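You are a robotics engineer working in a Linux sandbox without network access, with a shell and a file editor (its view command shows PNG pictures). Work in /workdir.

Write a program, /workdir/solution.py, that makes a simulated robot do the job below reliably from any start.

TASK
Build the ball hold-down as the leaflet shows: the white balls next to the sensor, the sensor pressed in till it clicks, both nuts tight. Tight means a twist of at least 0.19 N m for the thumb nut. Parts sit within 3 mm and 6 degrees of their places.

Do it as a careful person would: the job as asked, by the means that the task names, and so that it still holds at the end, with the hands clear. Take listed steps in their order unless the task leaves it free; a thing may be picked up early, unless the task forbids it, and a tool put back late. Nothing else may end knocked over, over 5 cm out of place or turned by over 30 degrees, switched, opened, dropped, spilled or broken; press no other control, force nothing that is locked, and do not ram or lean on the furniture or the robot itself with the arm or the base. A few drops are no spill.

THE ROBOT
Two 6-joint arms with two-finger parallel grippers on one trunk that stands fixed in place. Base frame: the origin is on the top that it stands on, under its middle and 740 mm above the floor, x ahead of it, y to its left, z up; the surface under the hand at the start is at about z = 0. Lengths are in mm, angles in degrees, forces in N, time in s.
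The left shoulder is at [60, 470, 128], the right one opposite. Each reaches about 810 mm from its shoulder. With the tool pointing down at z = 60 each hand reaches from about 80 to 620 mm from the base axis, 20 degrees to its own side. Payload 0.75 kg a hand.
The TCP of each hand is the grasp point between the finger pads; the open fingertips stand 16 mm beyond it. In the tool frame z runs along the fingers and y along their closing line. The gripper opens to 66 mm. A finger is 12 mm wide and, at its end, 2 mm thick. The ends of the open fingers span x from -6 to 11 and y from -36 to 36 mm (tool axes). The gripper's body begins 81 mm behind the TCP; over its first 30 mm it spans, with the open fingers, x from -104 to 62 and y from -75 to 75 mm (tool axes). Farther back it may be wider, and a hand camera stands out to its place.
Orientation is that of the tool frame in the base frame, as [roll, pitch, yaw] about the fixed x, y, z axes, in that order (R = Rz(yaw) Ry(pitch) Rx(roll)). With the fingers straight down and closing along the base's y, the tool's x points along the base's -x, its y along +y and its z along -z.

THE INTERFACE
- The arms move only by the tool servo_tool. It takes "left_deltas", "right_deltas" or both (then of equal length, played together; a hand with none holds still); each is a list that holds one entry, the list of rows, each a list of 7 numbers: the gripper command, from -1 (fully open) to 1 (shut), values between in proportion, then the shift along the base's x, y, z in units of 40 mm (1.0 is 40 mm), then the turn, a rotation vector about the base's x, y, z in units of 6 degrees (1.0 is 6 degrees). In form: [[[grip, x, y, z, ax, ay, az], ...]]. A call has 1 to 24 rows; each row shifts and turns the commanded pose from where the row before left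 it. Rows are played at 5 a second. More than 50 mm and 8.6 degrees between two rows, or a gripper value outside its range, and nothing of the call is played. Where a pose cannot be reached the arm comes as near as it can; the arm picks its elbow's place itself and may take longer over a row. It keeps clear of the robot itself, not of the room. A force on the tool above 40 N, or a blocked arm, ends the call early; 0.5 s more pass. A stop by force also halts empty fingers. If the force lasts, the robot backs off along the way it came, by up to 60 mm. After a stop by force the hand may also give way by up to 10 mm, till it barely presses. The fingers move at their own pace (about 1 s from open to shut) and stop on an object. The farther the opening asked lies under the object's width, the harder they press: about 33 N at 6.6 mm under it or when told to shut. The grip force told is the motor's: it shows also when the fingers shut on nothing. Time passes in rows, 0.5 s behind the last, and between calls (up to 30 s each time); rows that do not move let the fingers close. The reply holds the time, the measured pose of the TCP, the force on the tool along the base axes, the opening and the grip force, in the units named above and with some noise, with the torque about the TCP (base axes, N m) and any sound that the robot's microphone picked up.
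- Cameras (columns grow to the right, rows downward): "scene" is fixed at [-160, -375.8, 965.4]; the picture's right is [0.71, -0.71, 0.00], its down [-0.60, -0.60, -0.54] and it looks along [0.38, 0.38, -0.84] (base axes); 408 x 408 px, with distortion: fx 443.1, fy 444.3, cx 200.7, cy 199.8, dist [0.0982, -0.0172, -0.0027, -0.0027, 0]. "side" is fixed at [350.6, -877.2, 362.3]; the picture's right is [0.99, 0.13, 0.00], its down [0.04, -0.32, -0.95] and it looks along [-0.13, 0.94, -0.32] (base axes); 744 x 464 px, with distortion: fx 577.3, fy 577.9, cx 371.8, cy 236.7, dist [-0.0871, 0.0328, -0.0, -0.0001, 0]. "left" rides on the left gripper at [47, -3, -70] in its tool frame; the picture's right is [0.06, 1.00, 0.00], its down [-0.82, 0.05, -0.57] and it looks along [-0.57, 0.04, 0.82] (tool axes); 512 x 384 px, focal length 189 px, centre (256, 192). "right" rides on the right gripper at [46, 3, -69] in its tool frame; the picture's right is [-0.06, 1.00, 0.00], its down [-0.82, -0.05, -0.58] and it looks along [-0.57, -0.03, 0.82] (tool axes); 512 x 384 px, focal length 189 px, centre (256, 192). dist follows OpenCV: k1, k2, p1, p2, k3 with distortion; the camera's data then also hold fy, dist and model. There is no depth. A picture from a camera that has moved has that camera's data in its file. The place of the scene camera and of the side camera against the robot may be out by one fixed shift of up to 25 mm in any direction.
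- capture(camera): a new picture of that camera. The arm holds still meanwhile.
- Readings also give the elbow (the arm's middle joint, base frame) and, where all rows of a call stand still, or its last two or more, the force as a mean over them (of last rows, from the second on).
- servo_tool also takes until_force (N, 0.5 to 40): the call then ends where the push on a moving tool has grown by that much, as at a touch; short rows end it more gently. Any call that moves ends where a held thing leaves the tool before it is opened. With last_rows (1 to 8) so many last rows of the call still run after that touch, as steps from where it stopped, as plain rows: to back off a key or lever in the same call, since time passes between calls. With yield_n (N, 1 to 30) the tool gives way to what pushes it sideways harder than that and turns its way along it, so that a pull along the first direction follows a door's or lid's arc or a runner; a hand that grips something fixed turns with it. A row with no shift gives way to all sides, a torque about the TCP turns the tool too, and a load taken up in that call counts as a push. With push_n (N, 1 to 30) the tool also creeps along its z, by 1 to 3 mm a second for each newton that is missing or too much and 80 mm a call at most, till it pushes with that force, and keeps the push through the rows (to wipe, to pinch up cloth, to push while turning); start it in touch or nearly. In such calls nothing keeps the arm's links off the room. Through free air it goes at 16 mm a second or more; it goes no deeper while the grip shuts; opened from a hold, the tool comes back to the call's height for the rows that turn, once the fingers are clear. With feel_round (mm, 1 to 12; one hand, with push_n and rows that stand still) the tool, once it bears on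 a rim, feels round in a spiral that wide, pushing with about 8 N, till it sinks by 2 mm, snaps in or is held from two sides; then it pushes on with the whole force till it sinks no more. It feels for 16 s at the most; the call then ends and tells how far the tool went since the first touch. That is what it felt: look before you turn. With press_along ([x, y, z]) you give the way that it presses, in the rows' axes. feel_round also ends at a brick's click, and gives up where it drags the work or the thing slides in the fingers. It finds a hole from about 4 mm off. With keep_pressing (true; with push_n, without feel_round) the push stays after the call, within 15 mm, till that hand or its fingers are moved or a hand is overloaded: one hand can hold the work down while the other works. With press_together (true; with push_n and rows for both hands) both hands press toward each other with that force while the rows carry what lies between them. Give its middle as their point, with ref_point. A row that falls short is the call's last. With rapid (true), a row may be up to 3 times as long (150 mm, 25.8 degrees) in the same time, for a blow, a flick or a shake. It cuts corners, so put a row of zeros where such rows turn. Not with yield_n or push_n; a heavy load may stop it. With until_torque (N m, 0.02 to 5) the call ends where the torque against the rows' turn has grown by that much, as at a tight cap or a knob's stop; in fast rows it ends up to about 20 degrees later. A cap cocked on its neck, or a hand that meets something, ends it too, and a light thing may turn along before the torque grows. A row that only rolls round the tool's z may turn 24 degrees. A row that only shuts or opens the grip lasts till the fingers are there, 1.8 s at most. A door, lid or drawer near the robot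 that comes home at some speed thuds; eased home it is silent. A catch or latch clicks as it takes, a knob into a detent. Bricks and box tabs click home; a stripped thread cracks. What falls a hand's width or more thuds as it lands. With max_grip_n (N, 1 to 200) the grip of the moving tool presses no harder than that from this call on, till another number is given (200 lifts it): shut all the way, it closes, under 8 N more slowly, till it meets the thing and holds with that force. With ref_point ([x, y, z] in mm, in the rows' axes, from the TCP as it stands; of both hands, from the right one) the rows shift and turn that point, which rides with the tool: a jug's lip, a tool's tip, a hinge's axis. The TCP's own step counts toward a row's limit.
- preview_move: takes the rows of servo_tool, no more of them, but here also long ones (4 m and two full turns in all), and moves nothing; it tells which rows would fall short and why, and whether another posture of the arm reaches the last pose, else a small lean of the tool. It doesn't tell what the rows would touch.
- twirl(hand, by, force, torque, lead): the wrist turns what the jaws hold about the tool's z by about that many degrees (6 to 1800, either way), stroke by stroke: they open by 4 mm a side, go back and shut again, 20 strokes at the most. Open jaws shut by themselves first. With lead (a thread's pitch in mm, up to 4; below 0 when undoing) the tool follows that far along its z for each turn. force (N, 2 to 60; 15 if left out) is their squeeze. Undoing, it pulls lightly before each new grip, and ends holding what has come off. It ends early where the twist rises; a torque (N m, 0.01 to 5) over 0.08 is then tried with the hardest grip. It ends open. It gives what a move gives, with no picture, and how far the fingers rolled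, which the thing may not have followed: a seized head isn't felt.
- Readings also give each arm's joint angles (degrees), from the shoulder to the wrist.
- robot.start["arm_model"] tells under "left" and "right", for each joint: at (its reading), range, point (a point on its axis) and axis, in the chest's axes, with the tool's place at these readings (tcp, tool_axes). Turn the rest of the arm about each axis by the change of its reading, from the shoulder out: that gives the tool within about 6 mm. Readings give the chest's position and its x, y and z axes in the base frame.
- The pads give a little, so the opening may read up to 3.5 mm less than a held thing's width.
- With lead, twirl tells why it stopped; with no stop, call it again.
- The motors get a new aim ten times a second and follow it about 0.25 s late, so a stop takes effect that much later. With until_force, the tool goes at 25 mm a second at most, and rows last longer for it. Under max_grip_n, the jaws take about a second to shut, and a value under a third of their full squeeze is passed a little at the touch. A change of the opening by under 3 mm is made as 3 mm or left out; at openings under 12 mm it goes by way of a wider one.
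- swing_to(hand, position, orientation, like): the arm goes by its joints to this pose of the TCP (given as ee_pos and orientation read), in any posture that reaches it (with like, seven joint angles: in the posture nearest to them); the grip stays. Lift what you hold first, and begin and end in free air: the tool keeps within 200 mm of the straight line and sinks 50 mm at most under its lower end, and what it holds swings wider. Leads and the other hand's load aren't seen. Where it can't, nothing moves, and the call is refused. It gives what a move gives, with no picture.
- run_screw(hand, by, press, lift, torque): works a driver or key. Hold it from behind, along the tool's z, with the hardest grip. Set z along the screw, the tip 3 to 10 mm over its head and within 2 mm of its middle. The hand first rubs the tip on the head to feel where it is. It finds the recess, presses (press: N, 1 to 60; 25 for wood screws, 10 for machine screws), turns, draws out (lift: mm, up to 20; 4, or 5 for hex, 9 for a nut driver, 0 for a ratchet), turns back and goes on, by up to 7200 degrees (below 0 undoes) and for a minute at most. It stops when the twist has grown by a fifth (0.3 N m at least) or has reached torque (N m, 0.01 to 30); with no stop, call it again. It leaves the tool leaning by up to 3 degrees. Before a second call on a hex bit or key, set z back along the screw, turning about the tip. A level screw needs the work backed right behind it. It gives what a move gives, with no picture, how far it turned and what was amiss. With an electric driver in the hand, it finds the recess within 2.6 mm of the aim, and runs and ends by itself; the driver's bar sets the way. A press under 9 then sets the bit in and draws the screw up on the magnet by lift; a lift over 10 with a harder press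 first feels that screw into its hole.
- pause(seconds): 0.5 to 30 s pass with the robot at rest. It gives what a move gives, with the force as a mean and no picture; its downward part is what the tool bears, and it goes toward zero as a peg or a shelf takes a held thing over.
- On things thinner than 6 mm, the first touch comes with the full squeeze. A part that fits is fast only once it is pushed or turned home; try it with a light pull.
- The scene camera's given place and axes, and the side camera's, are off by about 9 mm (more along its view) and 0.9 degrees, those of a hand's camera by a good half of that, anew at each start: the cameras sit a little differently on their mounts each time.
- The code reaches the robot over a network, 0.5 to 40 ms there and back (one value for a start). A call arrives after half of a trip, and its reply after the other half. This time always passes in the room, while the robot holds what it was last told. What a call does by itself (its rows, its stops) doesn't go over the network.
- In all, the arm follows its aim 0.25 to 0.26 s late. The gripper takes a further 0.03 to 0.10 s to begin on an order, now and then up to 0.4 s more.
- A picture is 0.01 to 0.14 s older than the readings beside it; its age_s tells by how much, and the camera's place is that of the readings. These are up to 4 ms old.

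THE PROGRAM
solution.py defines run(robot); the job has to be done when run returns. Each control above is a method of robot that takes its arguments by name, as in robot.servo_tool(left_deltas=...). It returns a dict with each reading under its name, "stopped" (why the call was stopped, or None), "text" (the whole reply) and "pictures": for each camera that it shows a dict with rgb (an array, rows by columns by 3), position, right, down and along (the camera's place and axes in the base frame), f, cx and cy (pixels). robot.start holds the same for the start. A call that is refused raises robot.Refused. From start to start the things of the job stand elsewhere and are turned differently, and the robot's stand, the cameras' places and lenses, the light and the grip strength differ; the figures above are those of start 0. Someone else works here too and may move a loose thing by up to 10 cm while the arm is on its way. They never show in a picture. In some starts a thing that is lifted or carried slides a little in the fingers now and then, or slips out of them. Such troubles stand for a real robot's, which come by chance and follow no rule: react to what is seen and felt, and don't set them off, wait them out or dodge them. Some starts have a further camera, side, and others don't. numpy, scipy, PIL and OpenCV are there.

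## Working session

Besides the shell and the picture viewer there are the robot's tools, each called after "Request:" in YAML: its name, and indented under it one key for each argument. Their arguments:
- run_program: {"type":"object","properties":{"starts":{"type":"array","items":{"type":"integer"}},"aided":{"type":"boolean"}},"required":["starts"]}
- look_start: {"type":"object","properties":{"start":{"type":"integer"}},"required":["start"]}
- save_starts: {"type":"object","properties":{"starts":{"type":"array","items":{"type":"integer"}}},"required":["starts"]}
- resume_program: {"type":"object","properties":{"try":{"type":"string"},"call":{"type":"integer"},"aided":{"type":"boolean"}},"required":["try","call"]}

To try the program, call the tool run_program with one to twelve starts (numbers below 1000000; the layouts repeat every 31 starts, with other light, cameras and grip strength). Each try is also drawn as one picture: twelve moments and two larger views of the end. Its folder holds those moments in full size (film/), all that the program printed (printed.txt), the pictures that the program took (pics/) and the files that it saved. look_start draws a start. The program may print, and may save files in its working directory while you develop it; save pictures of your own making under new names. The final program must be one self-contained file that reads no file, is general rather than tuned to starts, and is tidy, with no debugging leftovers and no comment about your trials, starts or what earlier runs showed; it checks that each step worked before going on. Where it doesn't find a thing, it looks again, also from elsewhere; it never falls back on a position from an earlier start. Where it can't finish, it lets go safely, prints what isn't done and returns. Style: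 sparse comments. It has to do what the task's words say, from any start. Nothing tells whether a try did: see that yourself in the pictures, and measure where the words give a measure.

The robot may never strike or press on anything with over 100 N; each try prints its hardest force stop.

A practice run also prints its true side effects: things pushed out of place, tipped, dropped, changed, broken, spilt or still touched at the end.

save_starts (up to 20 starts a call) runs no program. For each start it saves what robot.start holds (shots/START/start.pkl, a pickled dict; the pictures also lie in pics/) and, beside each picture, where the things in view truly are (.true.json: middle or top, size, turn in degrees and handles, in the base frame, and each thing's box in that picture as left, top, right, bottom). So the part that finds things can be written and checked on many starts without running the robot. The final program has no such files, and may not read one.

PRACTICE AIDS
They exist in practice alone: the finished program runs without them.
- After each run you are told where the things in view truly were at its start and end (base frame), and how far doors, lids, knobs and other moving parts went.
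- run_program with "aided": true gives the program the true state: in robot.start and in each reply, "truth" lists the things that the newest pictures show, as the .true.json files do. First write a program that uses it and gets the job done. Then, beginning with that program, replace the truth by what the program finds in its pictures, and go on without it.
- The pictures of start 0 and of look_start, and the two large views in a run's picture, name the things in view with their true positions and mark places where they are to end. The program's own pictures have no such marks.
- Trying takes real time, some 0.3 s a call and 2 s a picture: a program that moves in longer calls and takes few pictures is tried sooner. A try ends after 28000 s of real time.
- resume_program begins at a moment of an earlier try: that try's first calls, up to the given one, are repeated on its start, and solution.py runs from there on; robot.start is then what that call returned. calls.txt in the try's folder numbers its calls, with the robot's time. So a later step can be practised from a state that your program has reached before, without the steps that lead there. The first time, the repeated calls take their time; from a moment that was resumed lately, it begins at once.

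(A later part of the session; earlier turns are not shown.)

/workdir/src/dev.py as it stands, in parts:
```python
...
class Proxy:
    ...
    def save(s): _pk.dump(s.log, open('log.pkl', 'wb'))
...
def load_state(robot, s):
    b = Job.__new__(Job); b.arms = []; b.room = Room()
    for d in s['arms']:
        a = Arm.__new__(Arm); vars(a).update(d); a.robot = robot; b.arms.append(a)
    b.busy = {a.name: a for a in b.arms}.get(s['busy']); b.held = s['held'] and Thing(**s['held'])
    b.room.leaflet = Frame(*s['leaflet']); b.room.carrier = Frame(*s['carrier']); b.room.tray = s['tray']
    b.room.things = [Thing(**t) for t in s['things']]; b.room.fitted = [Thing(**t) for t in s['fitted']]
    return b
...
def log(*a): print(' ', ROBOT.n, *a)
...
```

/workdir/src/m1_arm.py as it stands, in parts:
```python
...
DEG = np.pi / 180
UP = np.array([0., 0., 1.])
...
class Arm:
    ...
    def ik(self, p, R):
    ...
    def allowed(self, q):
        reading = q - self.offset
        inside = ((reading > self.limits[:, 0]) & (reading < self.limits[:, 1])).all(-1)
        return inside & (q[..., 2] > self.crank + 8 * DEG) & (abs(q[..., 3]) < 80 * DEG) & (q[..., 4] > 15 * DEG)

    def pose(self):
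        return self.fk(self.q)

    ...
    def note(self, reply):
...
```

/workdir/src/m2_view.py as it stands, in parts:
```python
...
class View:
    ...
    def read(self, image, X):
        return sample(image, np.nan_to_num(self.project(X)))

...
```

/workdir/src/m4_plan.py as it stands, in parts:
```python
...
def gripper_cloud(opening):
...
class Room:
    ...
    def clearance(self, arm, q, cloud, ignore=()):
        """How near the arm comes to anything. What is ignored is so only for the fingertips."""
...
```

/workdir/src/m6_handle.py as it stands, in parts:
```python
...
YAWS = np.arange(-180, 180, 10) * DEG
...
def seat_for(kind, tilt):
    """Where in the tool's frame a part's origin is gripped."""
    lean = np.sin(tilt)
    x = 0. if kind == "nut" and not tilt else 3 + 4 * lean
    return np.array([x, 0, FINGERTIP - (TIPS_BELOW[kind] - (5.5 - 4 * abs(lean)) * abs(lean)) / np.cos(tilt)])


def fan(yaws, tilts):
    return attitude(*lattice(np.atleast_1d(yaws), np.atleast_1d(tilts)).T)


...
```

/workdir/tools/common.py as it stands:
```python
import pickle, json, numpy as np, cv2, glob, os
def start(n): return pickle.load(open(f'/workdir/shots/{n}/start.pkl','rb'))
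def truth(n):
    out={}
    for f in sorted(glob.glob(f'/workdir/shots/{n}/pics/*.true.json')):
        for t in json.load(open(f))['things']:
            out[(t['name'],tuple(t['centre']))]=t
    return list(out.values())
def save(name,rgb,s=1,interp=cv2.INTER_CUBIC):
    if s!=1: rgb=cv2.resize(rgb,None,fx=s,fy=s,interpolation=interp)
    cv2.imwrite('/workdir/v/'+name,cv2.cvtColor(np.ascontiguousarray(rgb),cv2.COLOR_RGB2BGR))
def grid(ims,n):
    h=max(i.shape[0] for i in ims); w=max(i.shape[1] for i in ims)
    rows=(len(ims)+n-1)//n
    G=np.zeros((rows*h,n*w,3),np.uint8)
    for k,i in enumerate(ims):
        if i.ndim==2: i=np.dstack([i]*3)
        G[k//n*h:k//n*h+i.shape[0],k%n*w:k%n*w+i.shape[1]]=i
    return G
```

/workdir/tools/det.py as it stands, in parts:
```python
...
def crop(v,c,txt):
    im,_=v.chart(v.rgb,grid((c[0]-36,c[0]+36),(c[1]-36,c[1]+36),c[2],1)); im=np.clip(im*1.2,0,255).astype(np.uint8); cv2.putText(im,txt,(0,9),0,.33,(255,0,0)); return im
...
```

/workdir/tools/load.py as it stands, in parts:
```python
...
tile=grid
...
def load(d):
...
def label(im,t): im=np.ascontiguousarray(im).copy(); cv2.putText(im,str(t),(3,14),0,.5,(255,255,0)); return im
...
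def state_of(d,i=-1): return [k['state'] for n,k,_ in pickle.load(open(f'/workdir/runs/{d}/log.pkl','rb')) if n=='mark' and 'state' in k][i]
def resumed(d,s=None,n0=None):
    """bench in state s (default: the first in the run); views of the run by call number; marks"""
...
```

Request:
run_program:
  starts: [0,1,2,3,4,5]
  aided: true

```text
start 0: the program ran to its end; ended at 1267 s after 797 calls; force stops 1, the hardest at 42 N; side effects: none; picture: runs/033_start0/film.png
truly, at the start (base frame, mm): ball carrier middle [332.0, 40.0, 31.0], turned -90.0 degrees; ball cup middle [237.0, 53.0, 11.0], turned -2.0 degrees; ball cup middle [425.0, 87.0, 11.0], turned -97.0 degrees; ball cup middle [131.0, 79.0, 11.0], turned -92.0 degrees; ball cup middle [95.0, 288.0, 11.0], turned -65.0 degrees; ball cup middle [395.0, 256.0, 11.0], turned 5.0 degrees; ball cup middle [189.0, 254.0, 11.0], turned -124.0 degrees; steel ball middle [266.0, -180.0, 25.0], turned -56.0 degrees; steel ball middle [140.0, -167.0, 13.0], turned -153.0 degrees; steel ball middle [300.0, -245.0, 22.0], turned -84.0 degrees; steel ball middle [178.0, -213.0, 13.0], turned 92.0 degrees; nylon ball middle [265.0, -134.0, 25.0], turned -29.0 degrees; nylon ball middle [251.0, -251.0, 22.0], turned -84.0 degrees; ball cover middle [373.0, 412.0, 14.0], turned -35.0 degrees; thumb nut middle [397.0, -177.0, 7.0], turned -144.0 degrees; thumb nut middle [401.0, -284.0, 7.0], turned 128.0 degrees
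truly, at the end (base frame, mm): ball carrier middle [331.0, 40.0, 31.0], turned -90.0 degrees; ball cup middle [358.0, 59.0, 25.0], turned -57.0 degrees; ball cup middle [304.0, 6.0, 25.0], turned -138.0 degrees; ball cup middle [358.0, 6.0, 25.0], turned -85.0 degrees; ball cup middle [304.0, 114.0, 25.0], turned -117.0 degrees; ball cup middle [304.0, 60.0, 25.0], turned -15.0 degrees; ball cup middle [358.0, 114.0, 25.0], turned -121.0 degrees; steel ball middle [304.0, 60.0, 23.0], turned -80.0 degrees; steel ball middle [358.0, 59.0, 23.0], turned 164.0 degrees; steel ball middle [358.0, 114.0, 23.0], turned -43.0 degrees; steel ball middle [304.0, 114.0, 23.0], turned 131.0 degrees; nylon ball middle [304.0, 6.0, 23.0], turned 7.0 degrees; nylon ball middle [358.0, 6.0, 23.0], turned -65.0 degrees; ball cover middle [331.0, 59.0, 54.0], turned -90.0 degrees; thumb nut middle [397.0, -177.0, 7.0], turned -144.0 degrees; thumb nut middle [401.0, -284.0, 7.0], turned 128.0 degrees
sight
  199   at right [304.  115.6  99.4] 32.0 right joints allow a turn about the tool's z of: [160.0, -180.0] | stops so far: 1, the hardest at 42 N
  259 the steel balls [331 40 31 y-90 t0]
  286 the white balls [331 40 31 y-90 t0]
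  286 relay sensor right [ 398.7 -278.7   13. ] [ 140. -240.   13.] True
the sensor is not where it was seen
  288   at right [ 395.4 -283.4   66. ] 65.9 right joints allow a turn about the tool's z of: [130.0, -210.0] | stops so far: 1, the hardest at 42 N
  295 relay sensor right [ 374.3 -372.7   13. ] [ 290. -420.   28.] False
  328 down sensor [-1.3  0.7  5.3] [-2.1 -0.4 -0.1] [-2.4 -0.3 -0.5] [ 0.4 -1.  -7.8] [  0.9  -1.  -14.7]
  329 pressed 15 [  1.5  -0.4 -19.5] True
  332 the sensor [331 40 31 y-90 t0]
  332 pressing the sensor home [331 40 31 y-90 t0]
  349 down cover [0.  0.6 4.4] [-0.5  1.  -4.6] [-0.2  0.8 -9.7] [ -0.6   0.7 -14.9] [ -0.8   0.6 -20.3]
the cover is not seen in its place
  352   at left [332.5  57.5 104.9] 26.1 left joints allow a turn about the tool's z of: [140.0, -210.0] | stops so far: 1, the hardest at 42 N
no cover is in sight
  413   at right [ 573.8 -476.1  164.7] 65.9 right joints allow a turn about the tool's z of: [170.0, -170.0] | stops so far: 1, the hardest at 42 N
no cover is in sight
  468   at left [248.7 475.5 167.6] 65.9 left joints allow a turn about the tool's z of: [170.0, -170.0] | stops so far: 1, the hardest at 42 N
no cover is in sight
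  521   at right [ 573.2 -478.   165.9] 65.9 right joints allow a turn about the tool's z of: [170.0, -170.0] | stops so far: 1, the hardest at 42 N
no cover is in sight
  576   at left [246.3 474.7 164.3] 65.9 left joints allow a turn about the tool's z of: [170.0, -170.0] | stops so far: 1, the hardest at 42 N
no cover is in sight
  629   at right [ 574.7 -477.4  166.7] 65.9 right joints allow a turn about the tool's z of: [170.0, -170.0] | stops so far: 1, the hardest at 42 N
no cover is in sight
  684   at left [248.1 475.5 166.3] 65.9 left joints allow a turn about the tool's z of: [170.0, -170.0] | stops so far: 1, the hardest at 42 N
no cover is in sight
  737   at right [ 575.2 -476.   165. ] 65.9 right joints allow a turn about the tool's z of: [170.0, -170.0] | stops so far: 1, the hardest at 42 N
no cover is in sight
  792   at left [246.5 476.2 168. ] 65.9 left joints allow a turn about the tool's z of: [170.0, -170.0] | stops so far: 1, the hardest at 42 N
gave up on the cover
not done: the cover, the nuts, tightening the nuts

start 1: the program ran to its end; ended at 553 s after 323 calls; force stops 0; side effects: none; picture: runs/033_start1/film.png
truly, at the start (base frame, mm): ball carrier middle [265.0, 32.0, 31.0], turned -92.0 degrees; ball cup middle [-45.0, 203.0, 11.0], turned -158.0 degrees; ball cup middle [376.0, 97.0, 11.0], turned -93.0 degrees; ball cup middle [120.0, 43.0, 11.0], turned -59.0 degrees; ball cup middle [23.0, 155.0, 11.0], turned -168.0 degrees; ball cup middle [-19.0, 307.0, 11.0], turned 164.0 degrees; ball cup middle [385.0, 175.0, 11.0], turned -153.0 degrees; steel ball middle [278.0, -214.0, 22.0], turned -91.0 degrees; steel ball middle [83.0, -34.0, 13.0], turned 50.0 degrees; steel ball middle [263.0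, -347.0, 13.0], turned 8.0 degrees; steel ball middle [139.0, -137.0, 13.0], turned -28.0 degrees; nylon ball middle [279.0, -164.0, 22.0], turned -91.0 degrees; nylon ball middle [86.0, -300.0, 13.0], turned 10.0 degrees; ball cover middle [445.0, 404.0, 14.0], turned 68.0 degrees; thumb nut middle [375.0, -76.0, 7.0], turned -65.0 degrees; thumb nut middle [365.0, -153.0, 7.0], turned 53.0 degrees
truly, at the end (base frame, mm): ball carrier middle [265.0, 32.0, 31.0], turned -92.0 degrees; ball cup middle [237.0, -1.0, 25.0], turned -167.0 degrees; ball cup middle [294.0, 106.0, 25.0], turned -55.0 degrees; ball cup middle [238.0, 53.0, 25.0], turned -16.0 degrees; ball cup middle [290.0, -3.0, 25.0], turned -126.0 degrees; ball cup middle [240.0, 106.0, 25.0], turned 148.0 degrees; ball cup middle [292.0, 51.0, 25.0], turned -95.0 degrees; steel ball middle [240.0, 106.0, 23.0], turned -114.0 degrees; steel ball middle [294.0, 106.0, 23.0], turned 10.0 degrees; steel ball middle [292.0, 51.0, 23.0], turned -3.0 degrees; steel ball middle [238.0, 53.0, 23.0], turned -24.0 degrees; nylon ball middle [290.0, -3.0, 23.0], turned -90.0 degrees; nylon ball middle [237.0, -1.0, 23.0], turned 31.0 degrees; ball cover middle [445.0, 404.0, 14.0], turned 68.0 degrees; thumb nut middle [375.0, -76.0, 7.0], turned -65.0 degrees; thumb nut middle [365.0, -153.0, 7.0], turned 53.0 degrees
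  48 cal 21 [1.1 1.5 1.7]
  48 finding the carrier [265 32 31 y-92 t0]
  59 in [  0.1   0.4 -10.8]
  74 in [ 0.8 -0.1 -8.6]
  88 in [ -0.7  -0.2 -10.4]
  103 in [ 0.2 -0.4 -9.8]
  117 in [  0.2  -0.3 -11.8]
  132 in [-0.1 -1.  -9.7]
  135 the cups [265 32 31 y-92 t0]
the fingers did not get down to the steel ball
  171   at right [ 281.1 -207.1   28.4] 38.4 right joints allow a turn about the tool's z of: [200.0, -140.0]
the fingers did not get down to the steel ball
  196   at right [ 281.9 -206.3   28.3] 38.4 right joints allow a turn about the tool's z of: [200.0, -140.0]
  242 the steel balls [265 32 31 y-92 t0]
  269 the white balls [265 32 31 y-92 t0]
the sensor cannot be brought to its place
  269   at right [232.9   1.5 104.9] 32.4 right joints allow a turn about the tool's z of: [200.0, -140.0]
the sensor cannot be brought to its place
  275   at right [275.   61.5 149.5] 66.0 right joints allow a turn about the tool's z of: [170.0, -170.0]
the sensor cannot be brought to its place
  282   at left [271.2  40.7 154.9] 66.0 left joints allow a turn about the tool's z of: [170.0, -170.0]
the sensor cannot be brought to its place
  288   at left [272.   41.2 154.9] 66.0 left joints allow a turn about the tool's z of: [170.0, -170.0]
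the sensor cannot be brought to its place
  294   at left [272.6  40.3 154.2] 66.0 left joints allow a turn about the tool's z of: [170.0, -170.0]
the sensor cannot be brought to its place
  300   at left [271.8  41.2 154.7] 66.0 left joints allow a turn about the tool's z of: [170.0, -170.0]
the sensor cannot be brought to its place
  306   at left [272.   40.1 154.8] 66.0 left joints allow a turn about the tool's z of: [170.0, -170.0]
the sensor cannot be brought to its place
  312   at left [271.9  40.5 155.1] 66.0 left joints allow a turn about the tool's z of: [170.0, -170.0]
the sensor cannot be brought to its place
  318   at left [272.2  39.8 154.6] 66.0 left joints allow a turn about the tool's z of: [170.0, -170.0]
gave up on the sensor
not done: the sensor, pressing the sensor home, the cover, the nuts, tightening the nuts

start 2: the program ran to its end; ended at 841 s after 535 calls; force stops 0; side effects: none; picture: runs/033_start2/film.png
truly, at the start (base frame, mm): ball carrier middle [275.0, 21.0, 31.0], turned 90.0 degrees; ball cup middle [110.0, 206.0, 11.0], turned -2.0 degrees; ball cup middle [328.0, 275.0, 11.0], turned -156.0 degrees; ball cup middle [135.0, 338.0, 11.0], turned 71.0 degrees; ball cup middle [267.0, 351.0, 11.0], turned -36.0 degrees; ball cup middle [174.0, 211.0, 11.0], turned -98.0 degrees; ball cup middle [323.0, 194.0, 11.0], turned 1.0 degrees; steel ball middle [290.0, -270.0, 22.0], turned -90.0 degrees; steel ball middle [395.0, -145.0, 13.0], turned 180.0 degrees; steel ball middle [290.0, -320.0, 22.0], turned -90.0 degrees; steel ball middle [176.0, -167.0, 13.0], turned 118.0 degrees; nylon ball middle [404.0, -83.0, 13.0], turned 69.0 degrees; nylon ball middle [191.0, -399.0, 13.0], turned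 -126.0 degrees; ball cover middle [488.0, 257.0, 14.0], turned -36.0 degrees; thumb nut middle [419.0, -231.0, 7.0], turned -133.0 degrees; thumb nut middle [367.0, -223.0, 7.0], turned -13.0 degrees
truly, at the end (base frame, mm): ball carrier middle [274.0, 21.0, 31.0], turned 90.0 degrees; ball cup middle [248.0, 56.0, 25.0], turned -52.0 degrees; ball cup middle [302.0, 56.0, 25.0], turned -176.0 degrees; ball cup middle [301.0, -52.0, 25.0], turned 179.0 degrees; ball cup middle [247.0, -53.0, 25.0], turned -79.0 degrees; ball cup middle [302.0, 2.0, 25.0], turned -125.0 degrees; ball cup middle [247.0, 2.0, 25.0], turned 13.0 degrees; steel ball middle [247.0, 2.0, 23.0], turned -115.0 degrees; steel ball middle [247.0, -53.0, 23.0], turned -171.0 degrees; steel ball middle [301.0, -52.0, 23.0], turned -73.0 degrees; steel ball middle [302.0, 2.0, 23.0], turned 99.0 degrees; nylon ball middle [302.0, 56.0, 23.0], turned -30.0 degrees; nylon ball middle [248.0, 56.0, 23.0], turned -84.0 degrees; ball cover middle [488.0, 257.0, 14.0], turned -36.0 degrees; thumb nut middle [419.0, -231.0, 7.0], turned -133.0 degrees; thumb nut middle [367.0, -223.0, 7.0], turned -13.0 degrees
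  48 cal 19 [0.8 1.4 2.4]
  48 finding the carrier [275 21 31 y90 t0]
  62 in [  0.4   0.4 -10.2]
  76 in [-0.3 -0.  -9.5]
  90 in [  0.3  -0.5 -10. ]
  104 in [ -0.7   0.3 -12.1]
  118 in [  0.1   0.4 -10.7]
  133 in [  0.5   0.2 -10. ]
  136 the cups [274 21 31 y90 t0]
the steel ball is not seen in its place
  194   at right [252.  -55.4 105.5] 32.0 right joints allow a turn about the tool's z of: [210.0, -140.0]
  221 the steel balls [274 21 31 y90 t0]
  247 the white balls [274 21 31 y90 t0]
  247 relay sensor right [ 382.3 -367.4   13. ] [ 290. -420.   13.] True
  258 relay sensor right [ 290. -420.   13.] [ 380. -420.   28.] False
the sensor is not where it was seen
  272   at right [ 376.2 -420.4   86.1] 66.0 right joints allow a turn about the tool's z of: [170.0, -170.0]
the sensor is not where it was seen
  286   at right [ 378.1 -419.1   92.4] 66.0 right joints allow a turn about the tool's z of: [170.0, -170.0]
no sensor is in sight
  336   at left [569.5 470.1 168.9] 66.0 left joints allow a turn about the tool's z of: [170.0, -170.0]
the sensor is not where it was seen
  387   at right [ 376.3 -418.5   89.7] 66.0 right joints allow a turn about the tool's z of: [170.0, -170.0]
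no sensor is in sight
  437   at left [568.7 475.5 171.8] 66.0 left joints allow a turn about the tool's z of: [170.0, -170.0]
the sensor is not where it was seen
  488   at right [ 373.3 -417.5   90. ] 66.0 right joints allow a turn about the tool's z of: [170.0, -170.0]
the sensor is not where it was seen
  502   at right [ 378.8 -419.4   89.9] 66.0 right joints allow a turn about the tool's z of: [170.0, -170.0]
the sensor is not where it was seen
  516   at right [ 378.7 -419.7   91.8] 66.0 right joints allow a turn about the tool's z of: [170.0, -170.0]
the sensor is not where it was seen
  530   at right [ 376.7 -418.9   91.1] 66.0 right joints allow a turn about the tool's z of: [170.0, -170.0]
gave up on the sensor
not done: the sensor, pressing the sensor home, the cover, the nuts, tightening the nuts

start 3: the program ran to its end; ended at 945 s after 607 calls; force stops 1, the hardest at 40 N; side effects: none; picture: runs/033_start3/film.png
truly, at the start (base frame, mm): ball carrier middle [334.0, 28.0, 31.0], turned -85.0 degrees; ball cup middle [497.0, 269.0, 11.0], turned -42.0 degrees; ball cup middle [212.0, 9.0, 11.0], turned 37.0 degrees; ball cup middle [196.0, 366.0, 11.0], turned -130.0 degrees; ball cup middle [181.0, 81.0, 11.0], turned -45.0 degrees; ball cup middle [226.0, 264.0, 11.0], turned -20.0 degrees; ball cup middle [288.0, 352.0, 11.0], turned 146.0 degrees; steel ball middle [295.0, -260.0, 25.0], turned -178.0 degrees; steel ball middle [183.0, -111.0, 13.0], turned 3.0 degrees; steel ball middle [283.0, -440.0, 13.0], turned -124.0 degrees; steel ball middle [241.0, -273.0, 22.0], turned -89.0 degrees; nylon ball middle [290.0, -221.0, 22.0], turned -89.0 degrees; nylon ball middle [149.0, -309.0, 13.0], turned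 -36.0 degrees; ball cover middle [382.0, 290.0, 14.0], turned -89.0 degrees; thumb nut middle [377.0, -200.0, 7.0], turned 38.0 degrees; thumb nut middle [412.0, -308.0, 7.0], turned -152.0 degrees
truly, at the end (base frame, mm): ball carrier middle [333.0, 27.0, 31.0], turned -85.0 degrees; ball cup middle [299.0, 98.0, 25.0], turned -169.0 degrees; ball cup middle [217.0, -480.0, 18.0], turned -179.0 degrees; ball cup middle [357.0, 49.0, 25.0], turned 135.0 degrees; ball cup middle [363.0, -4.0, 25.0], turned -44.0 degrees; ball cup middle [304.0, 44.0, 25.0], turned -28.0 degrees; ball cup middle [309.0, -10.0, 25.0], turned 107.0 degrees; steel ball middle [357.0, 49.0, 23.0], turned 140.0 degrees; steel ball middle [304.0, 44.0, 23.0], turned 32.0 degrees; steel ball middle [217.0, -480.0, 17.0], turned -76.0 degrees; steel ball middle [299.0, 98.0, 23.0], turned -39.0 degrees; nylon ball middle [300.0, -214.0, 22.0], turned -90.0 degrees; nylon ball middle [149.0, -309.0, 13.0], turned -36.0 degrees; ball cover middle [382.0, 290.0, 14.0], turned -89.0 degrees; thumb nut middle [377.0, -200.0, 7.0], turned 38.0 degrees; thumb nut middle [412.0, -308.0, 7.0], turned -152.0 degrees
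  48 cal 21 [0.9 1.3 1.7]
  48 finding the carrier [334 28 31 y-85 t0]
  61 in [ -0.8   0.4 -11.1]
the cup is not where it was seen
  66   at right [208.8  11.6  78.4] 65.4 right joints allow a turn about the tool's z of: [150.0, -190.0]
  84 in [ 0.5 -0.  -9.4]
  99 in [ -0.5  -0.1 -10.5]
  115 in [-0.3 -0.4 -8.6]
  132 in [-0.  -0.3 -9.3]
  147 in [ 1.3 -3.  -0.1]
  151 in [-0.3 -0.1 -9.1]
  154 the cups [334 28 31 y-85 t0]
the fingers missed the steel ball
  179   at right [ 246.7 -269.2   28.2] 38.4 right joints allow a turn about the tool's z of: [140.0, -200.0] | stops so far: 1, the hardest at 40 N
the steel ball is not seen in its place
  239   at right [356.6  99.9  99.3] 32.2 right joints allow a turn about the tool's z of: [170.0, -180.0] | stops so far: 1, the hardest at 40 N
no steel ball is in sight
  296   at right [ 555.6 -474.1  176.7] 66.0 right joints allow a turn about the tool's z of: [170.0, -170.0] | stops so far: 1, the hardest at 40 N
no steel ball is in sight
  348   at left [244.  472.6 167.1] 66.0 left joints allow a turn about the tool's z of: [170.0, -170.0] | stops so far: 1, the hardest at 40 N
no steel ball is in sight
  398   at right [ 554.3 -473.1  176.4] 66.0 right joints allow a turn about the tool's z of: [170.0, -170.0] | stops so far: 1, the hardest at 40 N
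no steel ball is in sight
  450   at left [244.2 474.3 165.6] 66.0 left joints allow a turn about the tool's z of: [170.0, -170.0] | stops so far: 1, the hardest at 40 N
no steel ball is in sight
  500   at right [ 554.9 -474.3  178.2] 66.0 right joints allow a turn about the tool's z of: [170.0, -170.0] | stops so far: 1, the hardest at 40 N
no steel ball is in sight
  552   at left [245.  473.2 167.7] 66.0 left joints allow a turn about the tool's z of: [170.0, -170.0] | stops so far: 1, the hardest at 40 N
no steel ball is in sight
  602   at right [ 554.  -474.4  177.9] 66.0 right joints allow a turn about the tool's z of: [170.0, -170.0] | stops so far: 1, the hardest at 40 N
gave up on the steel ball
not done: the steel balls, the white balls, the sensor, pressing the sensor home, the cover, the nuts, tightening the nuts

start 4: the program ran to its end; ended at 309 s after 180 calls; force stops 0; side effects: none; picture: runs/033_start4/film.png
truly, at the start (base frame, mm): ball carrier middle [310.0, -5.0, 31.0], turned -90.0 degrees; ball cup middle [110.0, 75.0, 11.0], turned 82.0 degrees; ball cup middle [405.0, -31.0, 11.0], turned -62.0 degrees; ball cup middle [211.0, 46.0, 11.0], turned -22.0 degrees; ball cup middle [140.0, 289.0, 11.0], turned -66.0 degrees; ball cup middle [169.0, 368.0, 11.0], turned -18.0 degrees; ball cup middle [274.0, 468.0, 11.0], turned 97.0 degrees; steel ball middle [267.0, -265.0, 25.0], turned 122.0 degrees; steel ball middle [253.0, -185.0, 13.0], turned -94.0 degrees; steel ball middle [276.0, -353.0, 25.0], turned -1.0 degrees; steel ball middle [242.0, -314.0, 22.0], turned -69.0 degrees; nylon ball middle [417.0, -88.0, 13.0], turned -11.0 degrees; nylon ball middle [141.0, -287.0, 13.0], turned 162.0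 degrees; ball cover middle [464.0, 362.0, 14.0], turned -89.0 degrees; thumb nut middle [404.0, -173.0, 7.0], turned -68.0 degrees; thumb nut middle [399.0, -246.0, 7.0], turned 32.0 degrees
truly, at the end (base frame, mm): ball carrier middle [309.0, -4.0, 31.0], turned -90.0 degrees; ball cup middle [337.0, 15.0, 25.0], turned 101.0 degrees; ball cup middle [282.0, -38.0, 25.0], turned -82.0 degrees; ball cup middle [337.0, -39.0, 25.0], turned 37.0 degrees; ball cup middle [337.0, 69.0, 25.0], turned -67.0 degrees; ball cup middle [169.0, 368.0, 11.0], turned -18.0 degrees; ball cup middle [283.0, 15.0, 25.0], turned 78.0 degrees; steel ball middle [267.0, -265.0, 25.0], turned 122.0 degrees; steel ball middle [253.0, -185.0, 13.0], turned -94.0 degrees; steel ball middle [276.0, -353.0, 25.0], turned -1.0 degrees; steel ball middle [242.0, -314.0, 22.0], turned -69.0 degrees; nylon ball middle [417.0, -88.0, 13.0], turned -11.0 degrees; nylon ball middle [141.0, -287.0, 13.0], turned 162.0 degrees; ball cover middle [464.0, 362.0, 14.0], turned -89.0 degrees; thumb nut middle [404.0, -173.0, 7.0], turned -68.0 degrees; thumb nut middle [399.0, -246.0, 7.0], turned 32.0 degrees
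  48 cal 21 [0.9 1.1 1.7]
  48 finding the carrier [310 -5 31 y-90 t0]
  60 in [  0.7   0.  -11.2]
  75 in [ 0.2  0.8 -9.8]
  90 in [ -0.2  -0.6 -10.7]
  107 in [  1.   -0.1 -11.4]
  122 in [ -0.7   0.2 -12.3]
there is no room to grip the cup
  127   at left [168.  363.7  77.3] 66.0 left joints allow a turn about the tool's z of: [180.0, -170.0]
the cup cannot be brought to its place
  133   at left [313.6   6.6 159.4] 66.0 left joints allow a turn about the tool's z of: [170.0, -170.0]
the cup cannot be brought to its place
  139   at left [313.8   4.4 159.4] 66.0 left joints allow a turn about the tool's z of: [170.0, -170.0]
the cup cannot be brought to its place
  145   at left [314.1   3.6 158.6] 66.0 left joints allow a turn about the tool's z of: [170.0, -170.0]
the cup cannot be brought to its place
  151   at left [314.5   4.4 159.7] 66.0 left joints allow a turn about the tool's z of: [170.0, -170.0]
the cup cannot be brought to its place
  157   at left [315.2   5.4 157.9] 66.0 left joints allow a turn about the tool's z of: [170.0, -170.0]
the cup cannot be brought to its place
  163   at left [314.    5.5 158.2] 66.0 left joints allow a turn about the tool's z of: [170.0, -170.0]
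the cup cannot be brought to its place
  169   at left [312.5   3.6 158.1] 66.0 left joints allow a turn about the tool's z of: [170.0, -170.0]
the cup cannot be brought to its place
  175   at left [314.3   5.4 158.3] 66.0 left joints allow a turn about the tool's z of: [170.0, -170.0]
gave up on the cup
not done: the cups, the steel balls, the white balls, the sensor, pressing the sensor home, the cover, the nuts, tightening the nuts

start 5: the program ran to its end; ended at 326 s after 178 calls; force stops 0; side effects: none; picture: runs/033_start5/film.png
truly, at the start (base frame, mm): ball carrier middle [323.0, -19.0, 31.0], turned 22.0 degrees; ball cup middle [230.0, 301.0, 11.0], turned -72.0 degrees; ball cup middle [106.0, 137.0, 11.0], turned -160.0 degrees; ball cup middle [96.0, 248.0, 11.0], turned 105.0 degrees; ball cup middle [328.0, 167.0, 11.0], turned 84.0 degrees; ball cup middle [188.0, 429.0, 11.0], turned -67.0 degrees; ball cup middle [178.0, 223.0, 11.0], turned -26.0 degrees; steel ball middle [290.0, -270.0, 22.0], turned -90.0 degrees; steel ball middle [84.0, -164.0, 13.0], turned 119.0 degrees; steel ball middle [290.0, -320.0, 22.0], turned -90.0 degrees; steel ball middle [248.0, -276.0, 25.0], turned -4.0 degrees; nylon ball middle [245.0, -147.0, 13.0], turned 72.0 degrees; nylon ball middle [120.0, -302.0, 13.0], turned 133.0 degrees; ball cover middle [461.0, 341.0, 14.0], turned 90.0 degrees; thumb nut middle [451.0, -202.0, 7.0], turned -156.0 degrees; thumb nut middle [385.0, -199.0, 7.0], turned 91.0 degrees
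truly, at the end (base frame, mm): ball carrier middle [323.0, -18.0, 31.0], turned 22.0 degrees; ball cup middle [316.0, -51.0, 25.0], turned -102.0 degrees; ball cup middle [345.0, 19.0, 25.0], turned -92.0 degrees; ball cup middle [366.0, -30.0, 25.0], turned 56.0 degrees; ball cup middle [295.0, -1.0, 25.0], turned 73.0 degrees; ball cup middle [188.0, 429.0, 11.0], turned -67.0 degrees; ball cup middle [245.0, -22.0, 25.0], turned -105.0 degrees; steel ball middle [290.0, -270.0, 22.0], turned -90.0 degrees; steel ball middle [84.0, -164.0, 13.0], turned 119.0 degrees; steel ball middle [290.0, -320.0, 22.0], turned -90.0 degrees; steel ball middle [248.0, -276.0, 25.0], turned -4.0 degrees; nylon ball middle [245.0, -147.0, 13.0], turned 72.0 degrees; nylon ball middle [120.0, -302.0, 13.0], turned 133.0 degrees; ball cover middle [461.0, 341.0, 14.0], turned 90.0 degrees; thumb nut middle [451.0, -202.0, 7.0], turned -156.0 degrees; thumb nut middle [385.0, -199.0, 7.0], turned 91.0 degrees
  48 cal 20 [1.2 2.  3.7]
  48 finding the carrier [323 -19 31 y22 t0]
  63 in [ -0.5  -0.3 -13. ]
  77 in [ -0.1  -0.5 -12.2]
  91 in [  0.4  -0.7 -12.2]
  106 in [ -0.2   0.2 -11.6]
  121 in [ -0.7   0.5 -12.2]
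the cup cannot be brought to its place
  124   at left [370.9 -28.8  93.2] 46.5 left joints allow a turn about the tool's z of: [120.0, -220.0]
the cup cannot be brought to its place
  131   at right [323.4 -11.4 150.1] 66.1 right joints allow a turn about the tool's z of: [170.0, -170.0]
the cup cannot be brought to its place
  137   at right [321.8  -5.5 150.7] 66.1 right joints allow a turn about the tool's z of: [170.0, -170.0]
the cup cannot be brought to its place
  143   at right [322.3  -5.9 151.3] 66.1 right joints allow a turn about the tool's z of: [170.0, -170.0]
the cup cannot be brought to its place
  149   at right [321.1  -5.4 150.7] 66.1 right joints allow a turn about the tool's z of: [170.0, -170.0]
the cup cannot be brought to its place
  155   at right [321.8  -5.9 150.7] 66.1 right joints allow a turn about the tool's z of: [170.0, -170.0]
the cup cannot be brought to its place
  161   at right [321.7  -6.2 150.6] 66.1 right joints allow a turn about the tool's z of: [170.0, -170.0]
the cup cannot be brought to its place
  167   at right [322.3  -7.1 151.5] 66.1 right joints allow a turn about the tool's z of: [170.0, -170.0]
the cup cannot be brought to its place
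  173   at right [321.7  -6.  149.8] 66.1 right joints allow a turn about the tool's z of: [170.0, -170.0]
gave up on the cup
not done: the cups, the steel balls, the white balls, the sensor, pressing the sensor home, the cover, the nuts, tightening the nuts
```

```bash
cd /workdir
cd tools; cat > a.py <<'E'
from load import *
for d in ('033_start4','033_start5'):
    b=load_state(None,state_of(d,-1)); b.held=None
    print([(t.kind,t.p) for t in b.room.things if t.kind=='cup'])
    a=b.arms[0]; print(a.limits/DEG,a.crank/DEG,a.offset/DEG)
    t=[t for t in b.room.things if t.kind=='cup'][0]
    for tilt in (-40,-30,-20,-12,0,10,20,30,40):
        R=fan(YAWS,tilt*DEG); seat=seat_for('cup',tilt*DEG)
        q=a.ik(t.p-R@seat+np.array([0,12,50])[:,None,None]*UP,np.broadcast_to(R,(3,)+R.shape)); ok=a.allowed(q).all(0)
        cl=b.room.clearance(a,q,gripper_cloud(53),(t,'table')).min(0)
        i=np.argmax(np.where(ok,cl,-99)); j=q[0,:,2].argmin()
        print(tilt,ok.sum(),cl[ok].max() if ok.any() else None,YAWS[i]/DEG,q[0,i]/DEG,'| least elbow',q[0,j]/DEG,cl[j].round(1))
print(pickle.load(open('/workdir/runs/033_start4/log.pkl','rb'))[0][2]['arm_model']['left'])
E
python a.py
```

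```text
[('cup', array([162.58, 368.42,  17.  ]))]
[[-171.    171.  ]
 [-100.     66.  ]
 [  24.22  150.  ]
 [-171.    171.  ]
 [-101.    122.  ]
 [-171.    171.  ]] 11.220336683232146 [-0.32 -0.05  0.22  1.19  1.63  1.68]
-40 18 17.56309660927471 -20.0 [-32.76   6.84 136.52  -8.41  76.08  -7.8 ] | least elbow [-42.45   7.69 135.2   -1.61  77.08  -1.51] 17.6
-30 16 40.916012952960635 -29.999999999999996 [-38.49  -0.73 140.62  -4.51  69.89  -5.82] | least elbow [-42.73  -0.45 140.26  -1.45  70.17  -1.87] 40.9
-20 12 29.796166777111893 -40.0 [-43.14  -8.81 145.64  -1.2   63.14  -2.41] | least elbow [-43.14  -8.81 145.64  -1.2   63.14  -2.41] 29.8
-12 2 18.116532457613104 -40.0 [-43.6  -15.66 150.14  -0.89  57.5   -3.05] | least elbow [-43.6  -15.66 150.14  -0.89  57.5   -3.05] 18.1
0 0 None -180.0 [-45.6  -27.54 157.98   0.    49.56 134.4 ] | least elbow [-44.65 -26.23 157.15   0.    49.08  -4.65] 2.5
10 0 None -180.0 [-36.87 -20.6  153.61  -7.29  55.24 147.72] | least elbow [-43.86 -18.87 152.24  -0.8   56.61 176.64] -3.0
20 7 -3.0 -180.0 [-30.77 -12.81 149.11 -11.48  61.55 156.3 ] | least elbow [-43.23 -10.23 146.55  -1.23  63.65 177.52] -3.0
30 9 1.114998767235912 160.0 [-34.58  -2.67 142.18  -7.7   69.85 169.98] | least elbow [-42.79  -1.82 141.12  -1.48  70.67 178.07] 13.6
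40 11 25.215381455296868 160.0 [-32.97   5.5  137.3   -8.53  76.61 171.98] | least elbow [-42.49   6.36 136.02  -1.64  77.6  178.45] 33.9
[('cup', array([185.97, 429.87,  17.  ]))]
[[-171.    171.  ]
 [-100.     66.  ]
 [  24.22  150.  ]
 [-171.    171.  ]
 [-101.    122.  ]
 [-171.    171.  ]] 11.216943122413982 [ 0.17  0.52 -0.42  0.97  0.8   2.48]
-40 15 17.563266894701144 -29.999999999999996 [-23.94   5.8  138.01   4.01  76.06   3.68] | least elbow [-18.87   6.01 137.7    0.75  76.29   0.69] 17.6
-30 13 33.234492891999295 -20.0 [-18.73  -2.39 142.64   0.68  69.74   0.86] | least elbow [-18.73  -2.39 142.64   0.68  69.74   0.86] 33.2
-20 7 17.708944841603582 -20.0 [-18.53 -11.07 147.9    0.56  63.16   1.13] | least elbow [-18.53 -11.07 147.9    0.56  63.16   1.13] 17.7
-12 0 None -180.0 [-26.71 -42.98 166.35   7.45  46.11 148.62] | least elbow [-18.3  -18.25 152.29   0.42  57.96   1.44] 6.0
0 0 None -180.0 [-18.12 -31.11 160.01   0.    51.1  161.88] | least elbow [-17.76 -29.49 159.09   0.    50.4    2.24] -3.0
10 0 None -180.0 [-14.2  -21.91 154.53  -2.91  57.11 167.59] | least elbow [ -18.17  -21.63  154.32    0.38   57.3  -178.4 ] -3.0
20 1 -3.0 -180.0 [-11.71 -12.95 149.18  -4.45  63.46 170.97] | least elbow [ -18.49  -12.55  148.79    0.58   63.75 -178.84] -3.0
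30 8 -1.2456375375654432 -180.0 [-10.04  -4.25 144.02  -5.32  69.93 173.12] | least elbow [ -18.7    -3.8   143.49    0.69   70.31 -179.11] 1.6
40 9 12.471505297428843 -170.0 [ -3.9    3.56 140.07  -9.17  75.72 171.54] | least elbow [ -18.85    4.64  138.5     0.76   76.86 -179.29] 25.8
{'at': [54.58, 30.46, 0.0, 47.64, 0.05, 103.22, 54.12], 'range': [[-175.0, 175.0], [-104.0, 70.0], [0.0, 0.0], [2.0, 178.0], [-175.0, 175.0], [-105.0, 126.0], [-175.0, 175.0]], 'point': [[60.0, 470.0, -48.0], [60.0, 470.0, 0.0], [60.0, 470.0, 0.0], [177.9, 304.2, 228.5], [291.3, 144.8, 269.7], [348.0, 65.0, 290.3], [346.5, 66.9, 185.6]], 'axis': [[0.0, 0.0, -1.0], [0.815, 0.5795, 0.0], [0.0, 0.0, 0.0], [0.815, 0.5795, 0.0], [-0.5671, 0.7974, -0.2063], [0.8151, 0.5794, -0.0008], [0.014, -0.0182, 0.9997]], 'slides': [False, False, False, False, False, False, False], 'tcp': [345.3, 68.7, 90.7], 'tool_axes': [[-0.9999, 0.0074, 0.0133], [0.0076, 0.9998, 0.0181], [-0.0132, 0.0182, -0.9997]]}
```

```bash
cd /workdir/tools; cat >> load.py <<'E'
def calls(d,lo,hi,b=None,names=()):
    b=b or resumed(d); ms={}
    for m in b.marks: ms.setdefault(m['n'],[]).append(m)
    for n in range(lo,hi+1):
        if n not in b.replies: break
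        nm,k,rep=b.replies[n]
        if nm=='servo_tool':
            h='left' if 'left_deltas' in k else 'right'; a=b.arms[h=='right']; a.note(rep); p,R=a.pose()
            print(n,h[0],len(k[h+'_deltas'][0]),*[f'{x}={y}' for x,y in k.items() if 'deltas' not in x and 'along' not in x],'tips',np.round(p+R@[3,0,16],1),'tilt %.0f'%(np.arccos(-R[2,2])/DEG),'F',rep[h+'_wrist_force'],'w',rep[h+'_gripper_width'],rep.get('heard') or '',rep['stopped'] or '',*[(t['centre'],t['tilt']) for t in rep.get('truth') or [] if any(x in t['name'] for x in names)])
        else: print(n,nm,*k.values())
        for m in ms.get(n,[]): print('     ',*[f'{x}={np.round(y,2) if not isinstance(y,(str,dict)) and y is not None else y}' for x,y in m.items() if x not in('state','held','n')])
def show(b,ns,crop=None,s=1,cols=3,gain=1.3):
    ims=[]
    for n in ns:
        if n in b.V:
            im=b.V[n].rgb
            if crop: im=im[crop[1]:crop[3],crop[0]:crop[2]]
            ims.append(label(cv2.resize(np.clip(im*gain,0,255).astype(np.uint8),None,fx=s,fy=s,interpolation=cv2.INTER_CUBIC),n))
    save('a.png',tile(ims,min(cols,len(ims))))
def state_at(d,n): return [k['state'] for nm,k,_ in pickle.load(open(f'/workdir/runs/{d}/log.pkl','rb')) if nm=='mark' and 'state' in k and k['n']<=n][-1]
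E
cat > a.py <<'E'
from load import *
d='033_start1'; b=resumed(d,state_of(d,-1)); b.held=None
print([(t.kind,t.p,round(t.yaw/DEG),t.trust) for t in b.room.things], b.room.leaflet)
calls(d,165,172,b)
d='033_start3'; b=resumed(d); calls(d,172,181,b,('steel',)); calls(d,225,246,b)
print(open('/workdir/runs/033_start0/printed.txt').read()[:1500])
show(b,[174,175,176,229,230,231,232,233,234,235,236,237,238,239],(100,20,412,280),1.5,4)
E
python a.py
```

```text
[('nut', array([ 363.3 , -152.94,    7.  ]), 17, 3), ('sensor', array([ 407.59, -319.81,   13.  ]), -90, 3), ('nut', array([372.9 , -76.05,   7.  ]), -15, 3), ('cover', array([440.79, 404.64,  14.72]), 68, 2)] Frame(origin=array([438., -84.,   0.]), yaw=np.float64(0.0))
165 r 10 tips [ 278.9 -210.2   68.9] tilt 0 F [1.1, 2.2, 0.1] w 66.0  
166 capture rightTraceback (most recent call last):
    return bound(*args, **kwds)
numpy._core._exceptions._UFuncOutputCastingError: Cannot cast ufunc 'multiply' output from dtype('float64') to dtype('bool') with casting rule 'same_kind'

During handling of the above exception, another exception occurred:

Traceback (most recent call last):
  File "/workdir/tools/a.py", line 4, in <module>
    calls(d,165,172,b)
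    ~~~~~^^^^^^^^^^^^^
  File "/workdir/tools/load.py", line 100, in calls
    for m in ms.get(n,[]): print('     ',*[f'{x}={np.round(y,2) if not isinstance(y,(str,dict)) and y is not None else y}' for x,y in m.items() if x not in('state','held','n')])
                                                  ~~~~~~~~^^^^^
numpy._core._exceptions._UFuncOutputCastingError: Cannot cast ufunc 'multiply' output from dtype('float64') to dtype('bool') with casting rule 'same_kind'
```

View /workdir/v/a.png

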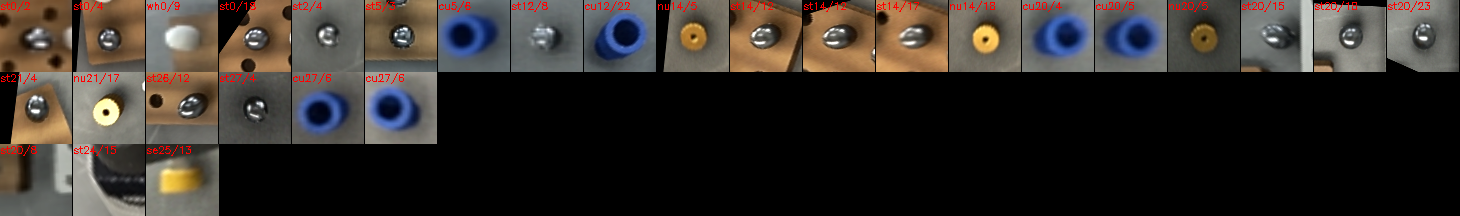

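```bash
cd /workdir/tools; sed -i 's/isinstance(y,(str,dict)) and y/isinstance(y,(str,dict,bool,np.bool_)) and y/' load.py; python a.py
```

```text
[('nut', array([ 363.3 , -152.94,    7.  ]), 17, 3), ('sensor', array([ 407.59, -319.81,   13.  ]), -90, 3), ('nut', array([372.9 , -76.05,   7.  ]), -15, 3), ('cover', array([440.79, 404.64,  14.72]), 68, 2)] Frame(origin=array([438., -84.,   0.]), yaw=np.float64(0.0))
165 r 10 tips [ 278.9 -210.2   68.9] tilt 0 F [1.1, 2.2, 0.1] w 66.0  
166 capture right
      tag=close kind=steel upright=True p=[ 278.83 -211.88   12.28] was=[ 278.12 -212.16   23.  ] support=0.71
167 r 4 tips [ 280.2 -210.6   30.7] tilt 0 F [0.0, -0.8, 2.0] w 38.1  
168 r 3 tips [ 280.3 -210.4   12.3] tilt 0 F [-2.7, -4.8, 20.7] w 38.4  
169 r 2 tips [ 280.5 -210.1   12.3] tilt 1 F [-3.4, -6.4, 25.7] w 38.4  
170 r 2 tips [ 280.7 -210.    12.3] tilt 1 F [-3.8, -7.1, 34.9] w 38.7  
171 r 2 tips [ 280.8 -209.8   12.3] tilt 1 F [-4.4, -6.0, 35.5] w 38.4  
172 r 5 tips [ 280.  -210.8   69.8] tilt 1 F [-0.7, 0.0, -1.0] w 38.1  
172 capture right
      tag=close kind=steel upright=True p=[ 242.22 -272.2    14.01] was=[ 240.95 -273.08   23.  ] support=0.9
173 r 4 tips [ 243.1 -271.1   31.8] tilt 0 F [1.0, 0.7, 1.5] w 38.4   ([295.0, -260.0, 25.0], 0) ([306.0, 45.0, 23.0], 36) ([283.0, -440.0, 13.0], 0) ([241.0, -273.0, 22.0], 0)
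174 r 3 tips [ 242.4 -271.    11.6] tilt 0 F [-3.4, -2.7, 17.7] w 38.1   ([296.0, -260.0, 24.0], 1) ([306.0, 45.0, 23.0], 36) ([283.0, -440.0, 13.0], 0) ([242.0, -272.0, 22.0], 0)
175 r 2 tips [ 242.6 -270.8   11.4] tilt 0 F [-5.1, -1.6, 23.6] w 38.1   ([296.0, -260.0, 24.0], 1) ([306.0, 45.0, 23.0], 36) ([283.0, -440.0, 13.0], 0) ([242.0, -272.0, 22.0], 0)
176 r 2 tips [ 242.8 -270.7   11.5] tilt 0 F [-5.4, -3.5, 27.4] w 38.1   ([296.0, -260.0, 24.0], 1) ([306.0, 45.0, 23.0], 36) ([283.0, -440.0, 13.0], 0) ([242.0, -272.0, 22.0], 0)
177 r 2 tips [ 243.1 -270.6   11.2] tilt 1 F [-6.6, -3.7, 35.7] w 38.1   ([296.0, -260.0, 24.0], 1) ([306.0, 45.0, 23.0], 36) ([283.0, -440.0, 13.0], 0) ([243.0, -272.0, 22.0], 0)
178 r 1 tips [ 245.  -270.9   11.9] tilt 1 F [1.0, -1.0, 3.0] w 34.4  stopped in row 1 (right hand): the force on the tool passed its limit at 40 N (the readings are from after the stop); the commanded pose is now the measured one ([296.0, -259.0, 24.0], 4) ([306.0, 45.0, 23.0], 36) ([283.0, -440.0, 13.0], 0) ([243.0, -270.0, 22.0], 19)
179 r 1 tips [ 243.9 -270.    12.1] tilt 1 F [1.1, 0.4, 0.9] w 38.4   ([296.0, -258.0, 25.0], 7) ([306.0, 45.0, 23.0], 36) ([283.0, -440.0, 13.0], 0) ([242.0, -268.0, 22.0], 19)
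180 r 5 tips [ 242.4 -271.6   84.4] tilt 1 F [0.9, -0.2, -0.7] w 38.4   ([296.0, -258.0, 25.0], 7) ([306.0, 45.0, 23.0], 36) ([283.0, -440.0, 13.0], 0) ([242.0, -268.0, 22.0], 19)
181 r 1 tips [ 242.5 -271.4   85. ] tilt 1 F [0.3, -0.1, -0.3] w 66.0   ([296.0, -258.0, 25.0], 7) ([306.0, 45.0, 23.0], 36) ([283.0, -440.0, 13.0], 0) ([242.0, -268.0, 22.0], 19)
225 r 4 tips [355.4  52.2  91.4] tilt 15 F [0.0, -0.5, -0.8] w 31.9  
226 capture right
      tag=plate x=[0.62 0.2  0.13 0.   0.   0.  ] support=0.75 matched=[150.   0.  44.  55.  34.   0.  22.  49.] seen=[158   0  44 104  42   0  38  85]
      tag=sits kind=steel middle=0.47 bright=0.7
227 r 22 tips [ 286.1 -443.3   56.8] tilt 1 F [-1.5, -0.3, -0.7] w 66.0  
228 capture right
      tag=close kind=steel upright=True p=[ 284.18 -440.94    6.8 ] was=[ 282.99 -441.77   13.  ] support=0.92
229 r 4 tips [ 284.7 -440.5   25.5] tilt 0 F [0.0, 0.2, 0.8] w 37.8  
230 r 3 tips [ 283.8 -440.4    0.6] tilt 0 F [0.2, 0.0, 0.7] w 37.8  
231 r 1 tips [ 283.  -440.5   -0.4] tilt 0 F [0.0, -0.6, 3.5] w 23.2  
232 r 5 tips [ 285.3 -440.8   52.4] tilt 0 F [-0.3, -0.4, -2.7] w 23.2  
      tag=fetched kind=steel arm=right place=[-54.  27.  -3.]
233 r 23 tips [349.8 108.2  87.2] tilt 29 F [-1.9, -4.5, -1.6] w 21.4  
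234 r 4 tips [352.3 107.1  51.9] tilt 30 F [0.1, 0.8, 0.0] w 21.4  
235 capture right
      tag=plate x=[-0.93 -0.12 -1.74  0.01  0.02 -0.  ] support=0.67 matched=[117.   0.   0.   0.  25.   0. 102.  69.] seen=[183   0   0   0  77   0 113  96]
      tag=hand x=[-1.37  0.24 -4.3   0.    0.    0.  ] support=0.7
236 r 3 tips [353.  108.9  36.4] tilt 30 F [-0.6, 0.1, 2.3] w 21.4  
237 r 1 tips [356.5 107.7  37. ] tilt 31 F [1.7, -0.5, 4.1] w 32.2  
238 r 5 tips [359.5 104.6  84. ] tilt 30 F [0.7, 0.1, -1.9] w 32.2  
239 capture right
      tag=plate x=[-1.01 -1.67 -0.52  0.01  0.01  0.01] support=0.52 matched=[117.   0.   0.   0.   2.   0.  49.  23.] seen=[171   0   0   0 108   0  52  33]
      tag=sits kind=steel middle=0.18 bright=0.21
240 r 2 tips [359.1 104.2  85.9] tilt 30 F [1.6, 3.5, -1.9] w 32.2  
241 r 1 tips [358.9 103.7  85.8] tilt 30 F [0.9, 0.9, -0.2] w 66.0  
242 r 22 tips [ 270.4 -451.5  244.8] tilt 0 F [0.1, -0.5, 0.0] w 66.0  
243 l 14 tips [365.   96.6 153.3] tilt 5 F [-2.2, 2.7, -0.9] w 66.0  
244 capture left
245 l 6 tips [338.9  40.5 137.9] tilt 5 F [-3.0, 2.8, -1.1] w 66.0  
246 capture left
      tag=plate x=[ 0.01  0.1  -0.32  0.01  0.    0.  ] support=0.6 matched=[167.  22.  12.  31.   0.  31.  33.  24.] seen=[172  34  46  65  75  52  35  57]
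      tag=plate x=[-0.    0.   -0.32  0.01  0.   -0.  ] support=0.6 matched=[167.  22.  12.  31.   0.  31.  33.  24.] seen=[172  34  46  65  75  52  35  57]
      tag=sits kind=steel middle=0.21 bright=0.21
  48 cal 20 [1.4 1.8 4.4]
  48 finding the carrier [332 40 31 y-90 t0]
  60 in [ 0.7 -0.4 -9.3]
  75 in [  0.2  -0.2 -11.3]
  89 in [  0.4   0.6 -10.5]
  104 in [ 0.3 -0.2 -7.9]
  119 in [ 0.3  0.3 -9.8]
  133 in [ -0.3  -1.  -11.1]
  136 the cups [331 40 31 y-90 t0]
the fingers did not get down to the steel ball
  157   at right [ 313.7 -237.6   27.9] 37.8 right joints allow a turn about the tool's z of: [150.0, -190.0] | stops so far: 1, the hardest at 42 N | stopped in row 2 (right hand): the force on the tool passed its limit at 42 N (the readings are from after the stop); the commanded pose is now the measured one
no steel ball is in sight
  199   at right [304.  115.6  99.4] 32.0 right joints allow a turn about the tool's z of: [160.0, -180.0] | stops so far: 1, the hardest at 42 N
  259 the steel balls [331 40 31 y-90 t0]
  286 the white balls [331 40 31 y-90 t0]
  286 relay sensor right [ 398.7 -278.7   13. ] [ 140. -240.   13.] True
the sensor is not where it was seen
  288   at right [ 395.4 -283.4   66. ] 65.9 right joints allow a turn about the tool's z of: [130.0, -210.0] | stops so far: 1, the hardest at 42 N
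  295 relay sensor right [ 374.3 -372.7   13. ] [ 290. -420.   28.] False
  328 down sensor [-1.3  0.7  5.3] [-2.1 -0.4 -0.1] [-2.4 -0.3 -0.5] [ 0.4 -1.  -7.8] [  0.9  -1.  -14.7]
  329 pressed 15 [  1.5  -0.4 -19.5] True
  332 the sensor [331 40 31 y-90 t0]
  332 pressing the sensor home [331 40 31 y-90 t0]
  349 down cover [0.  0.6 4.4] [-0.5  1.  -4.6] [
```

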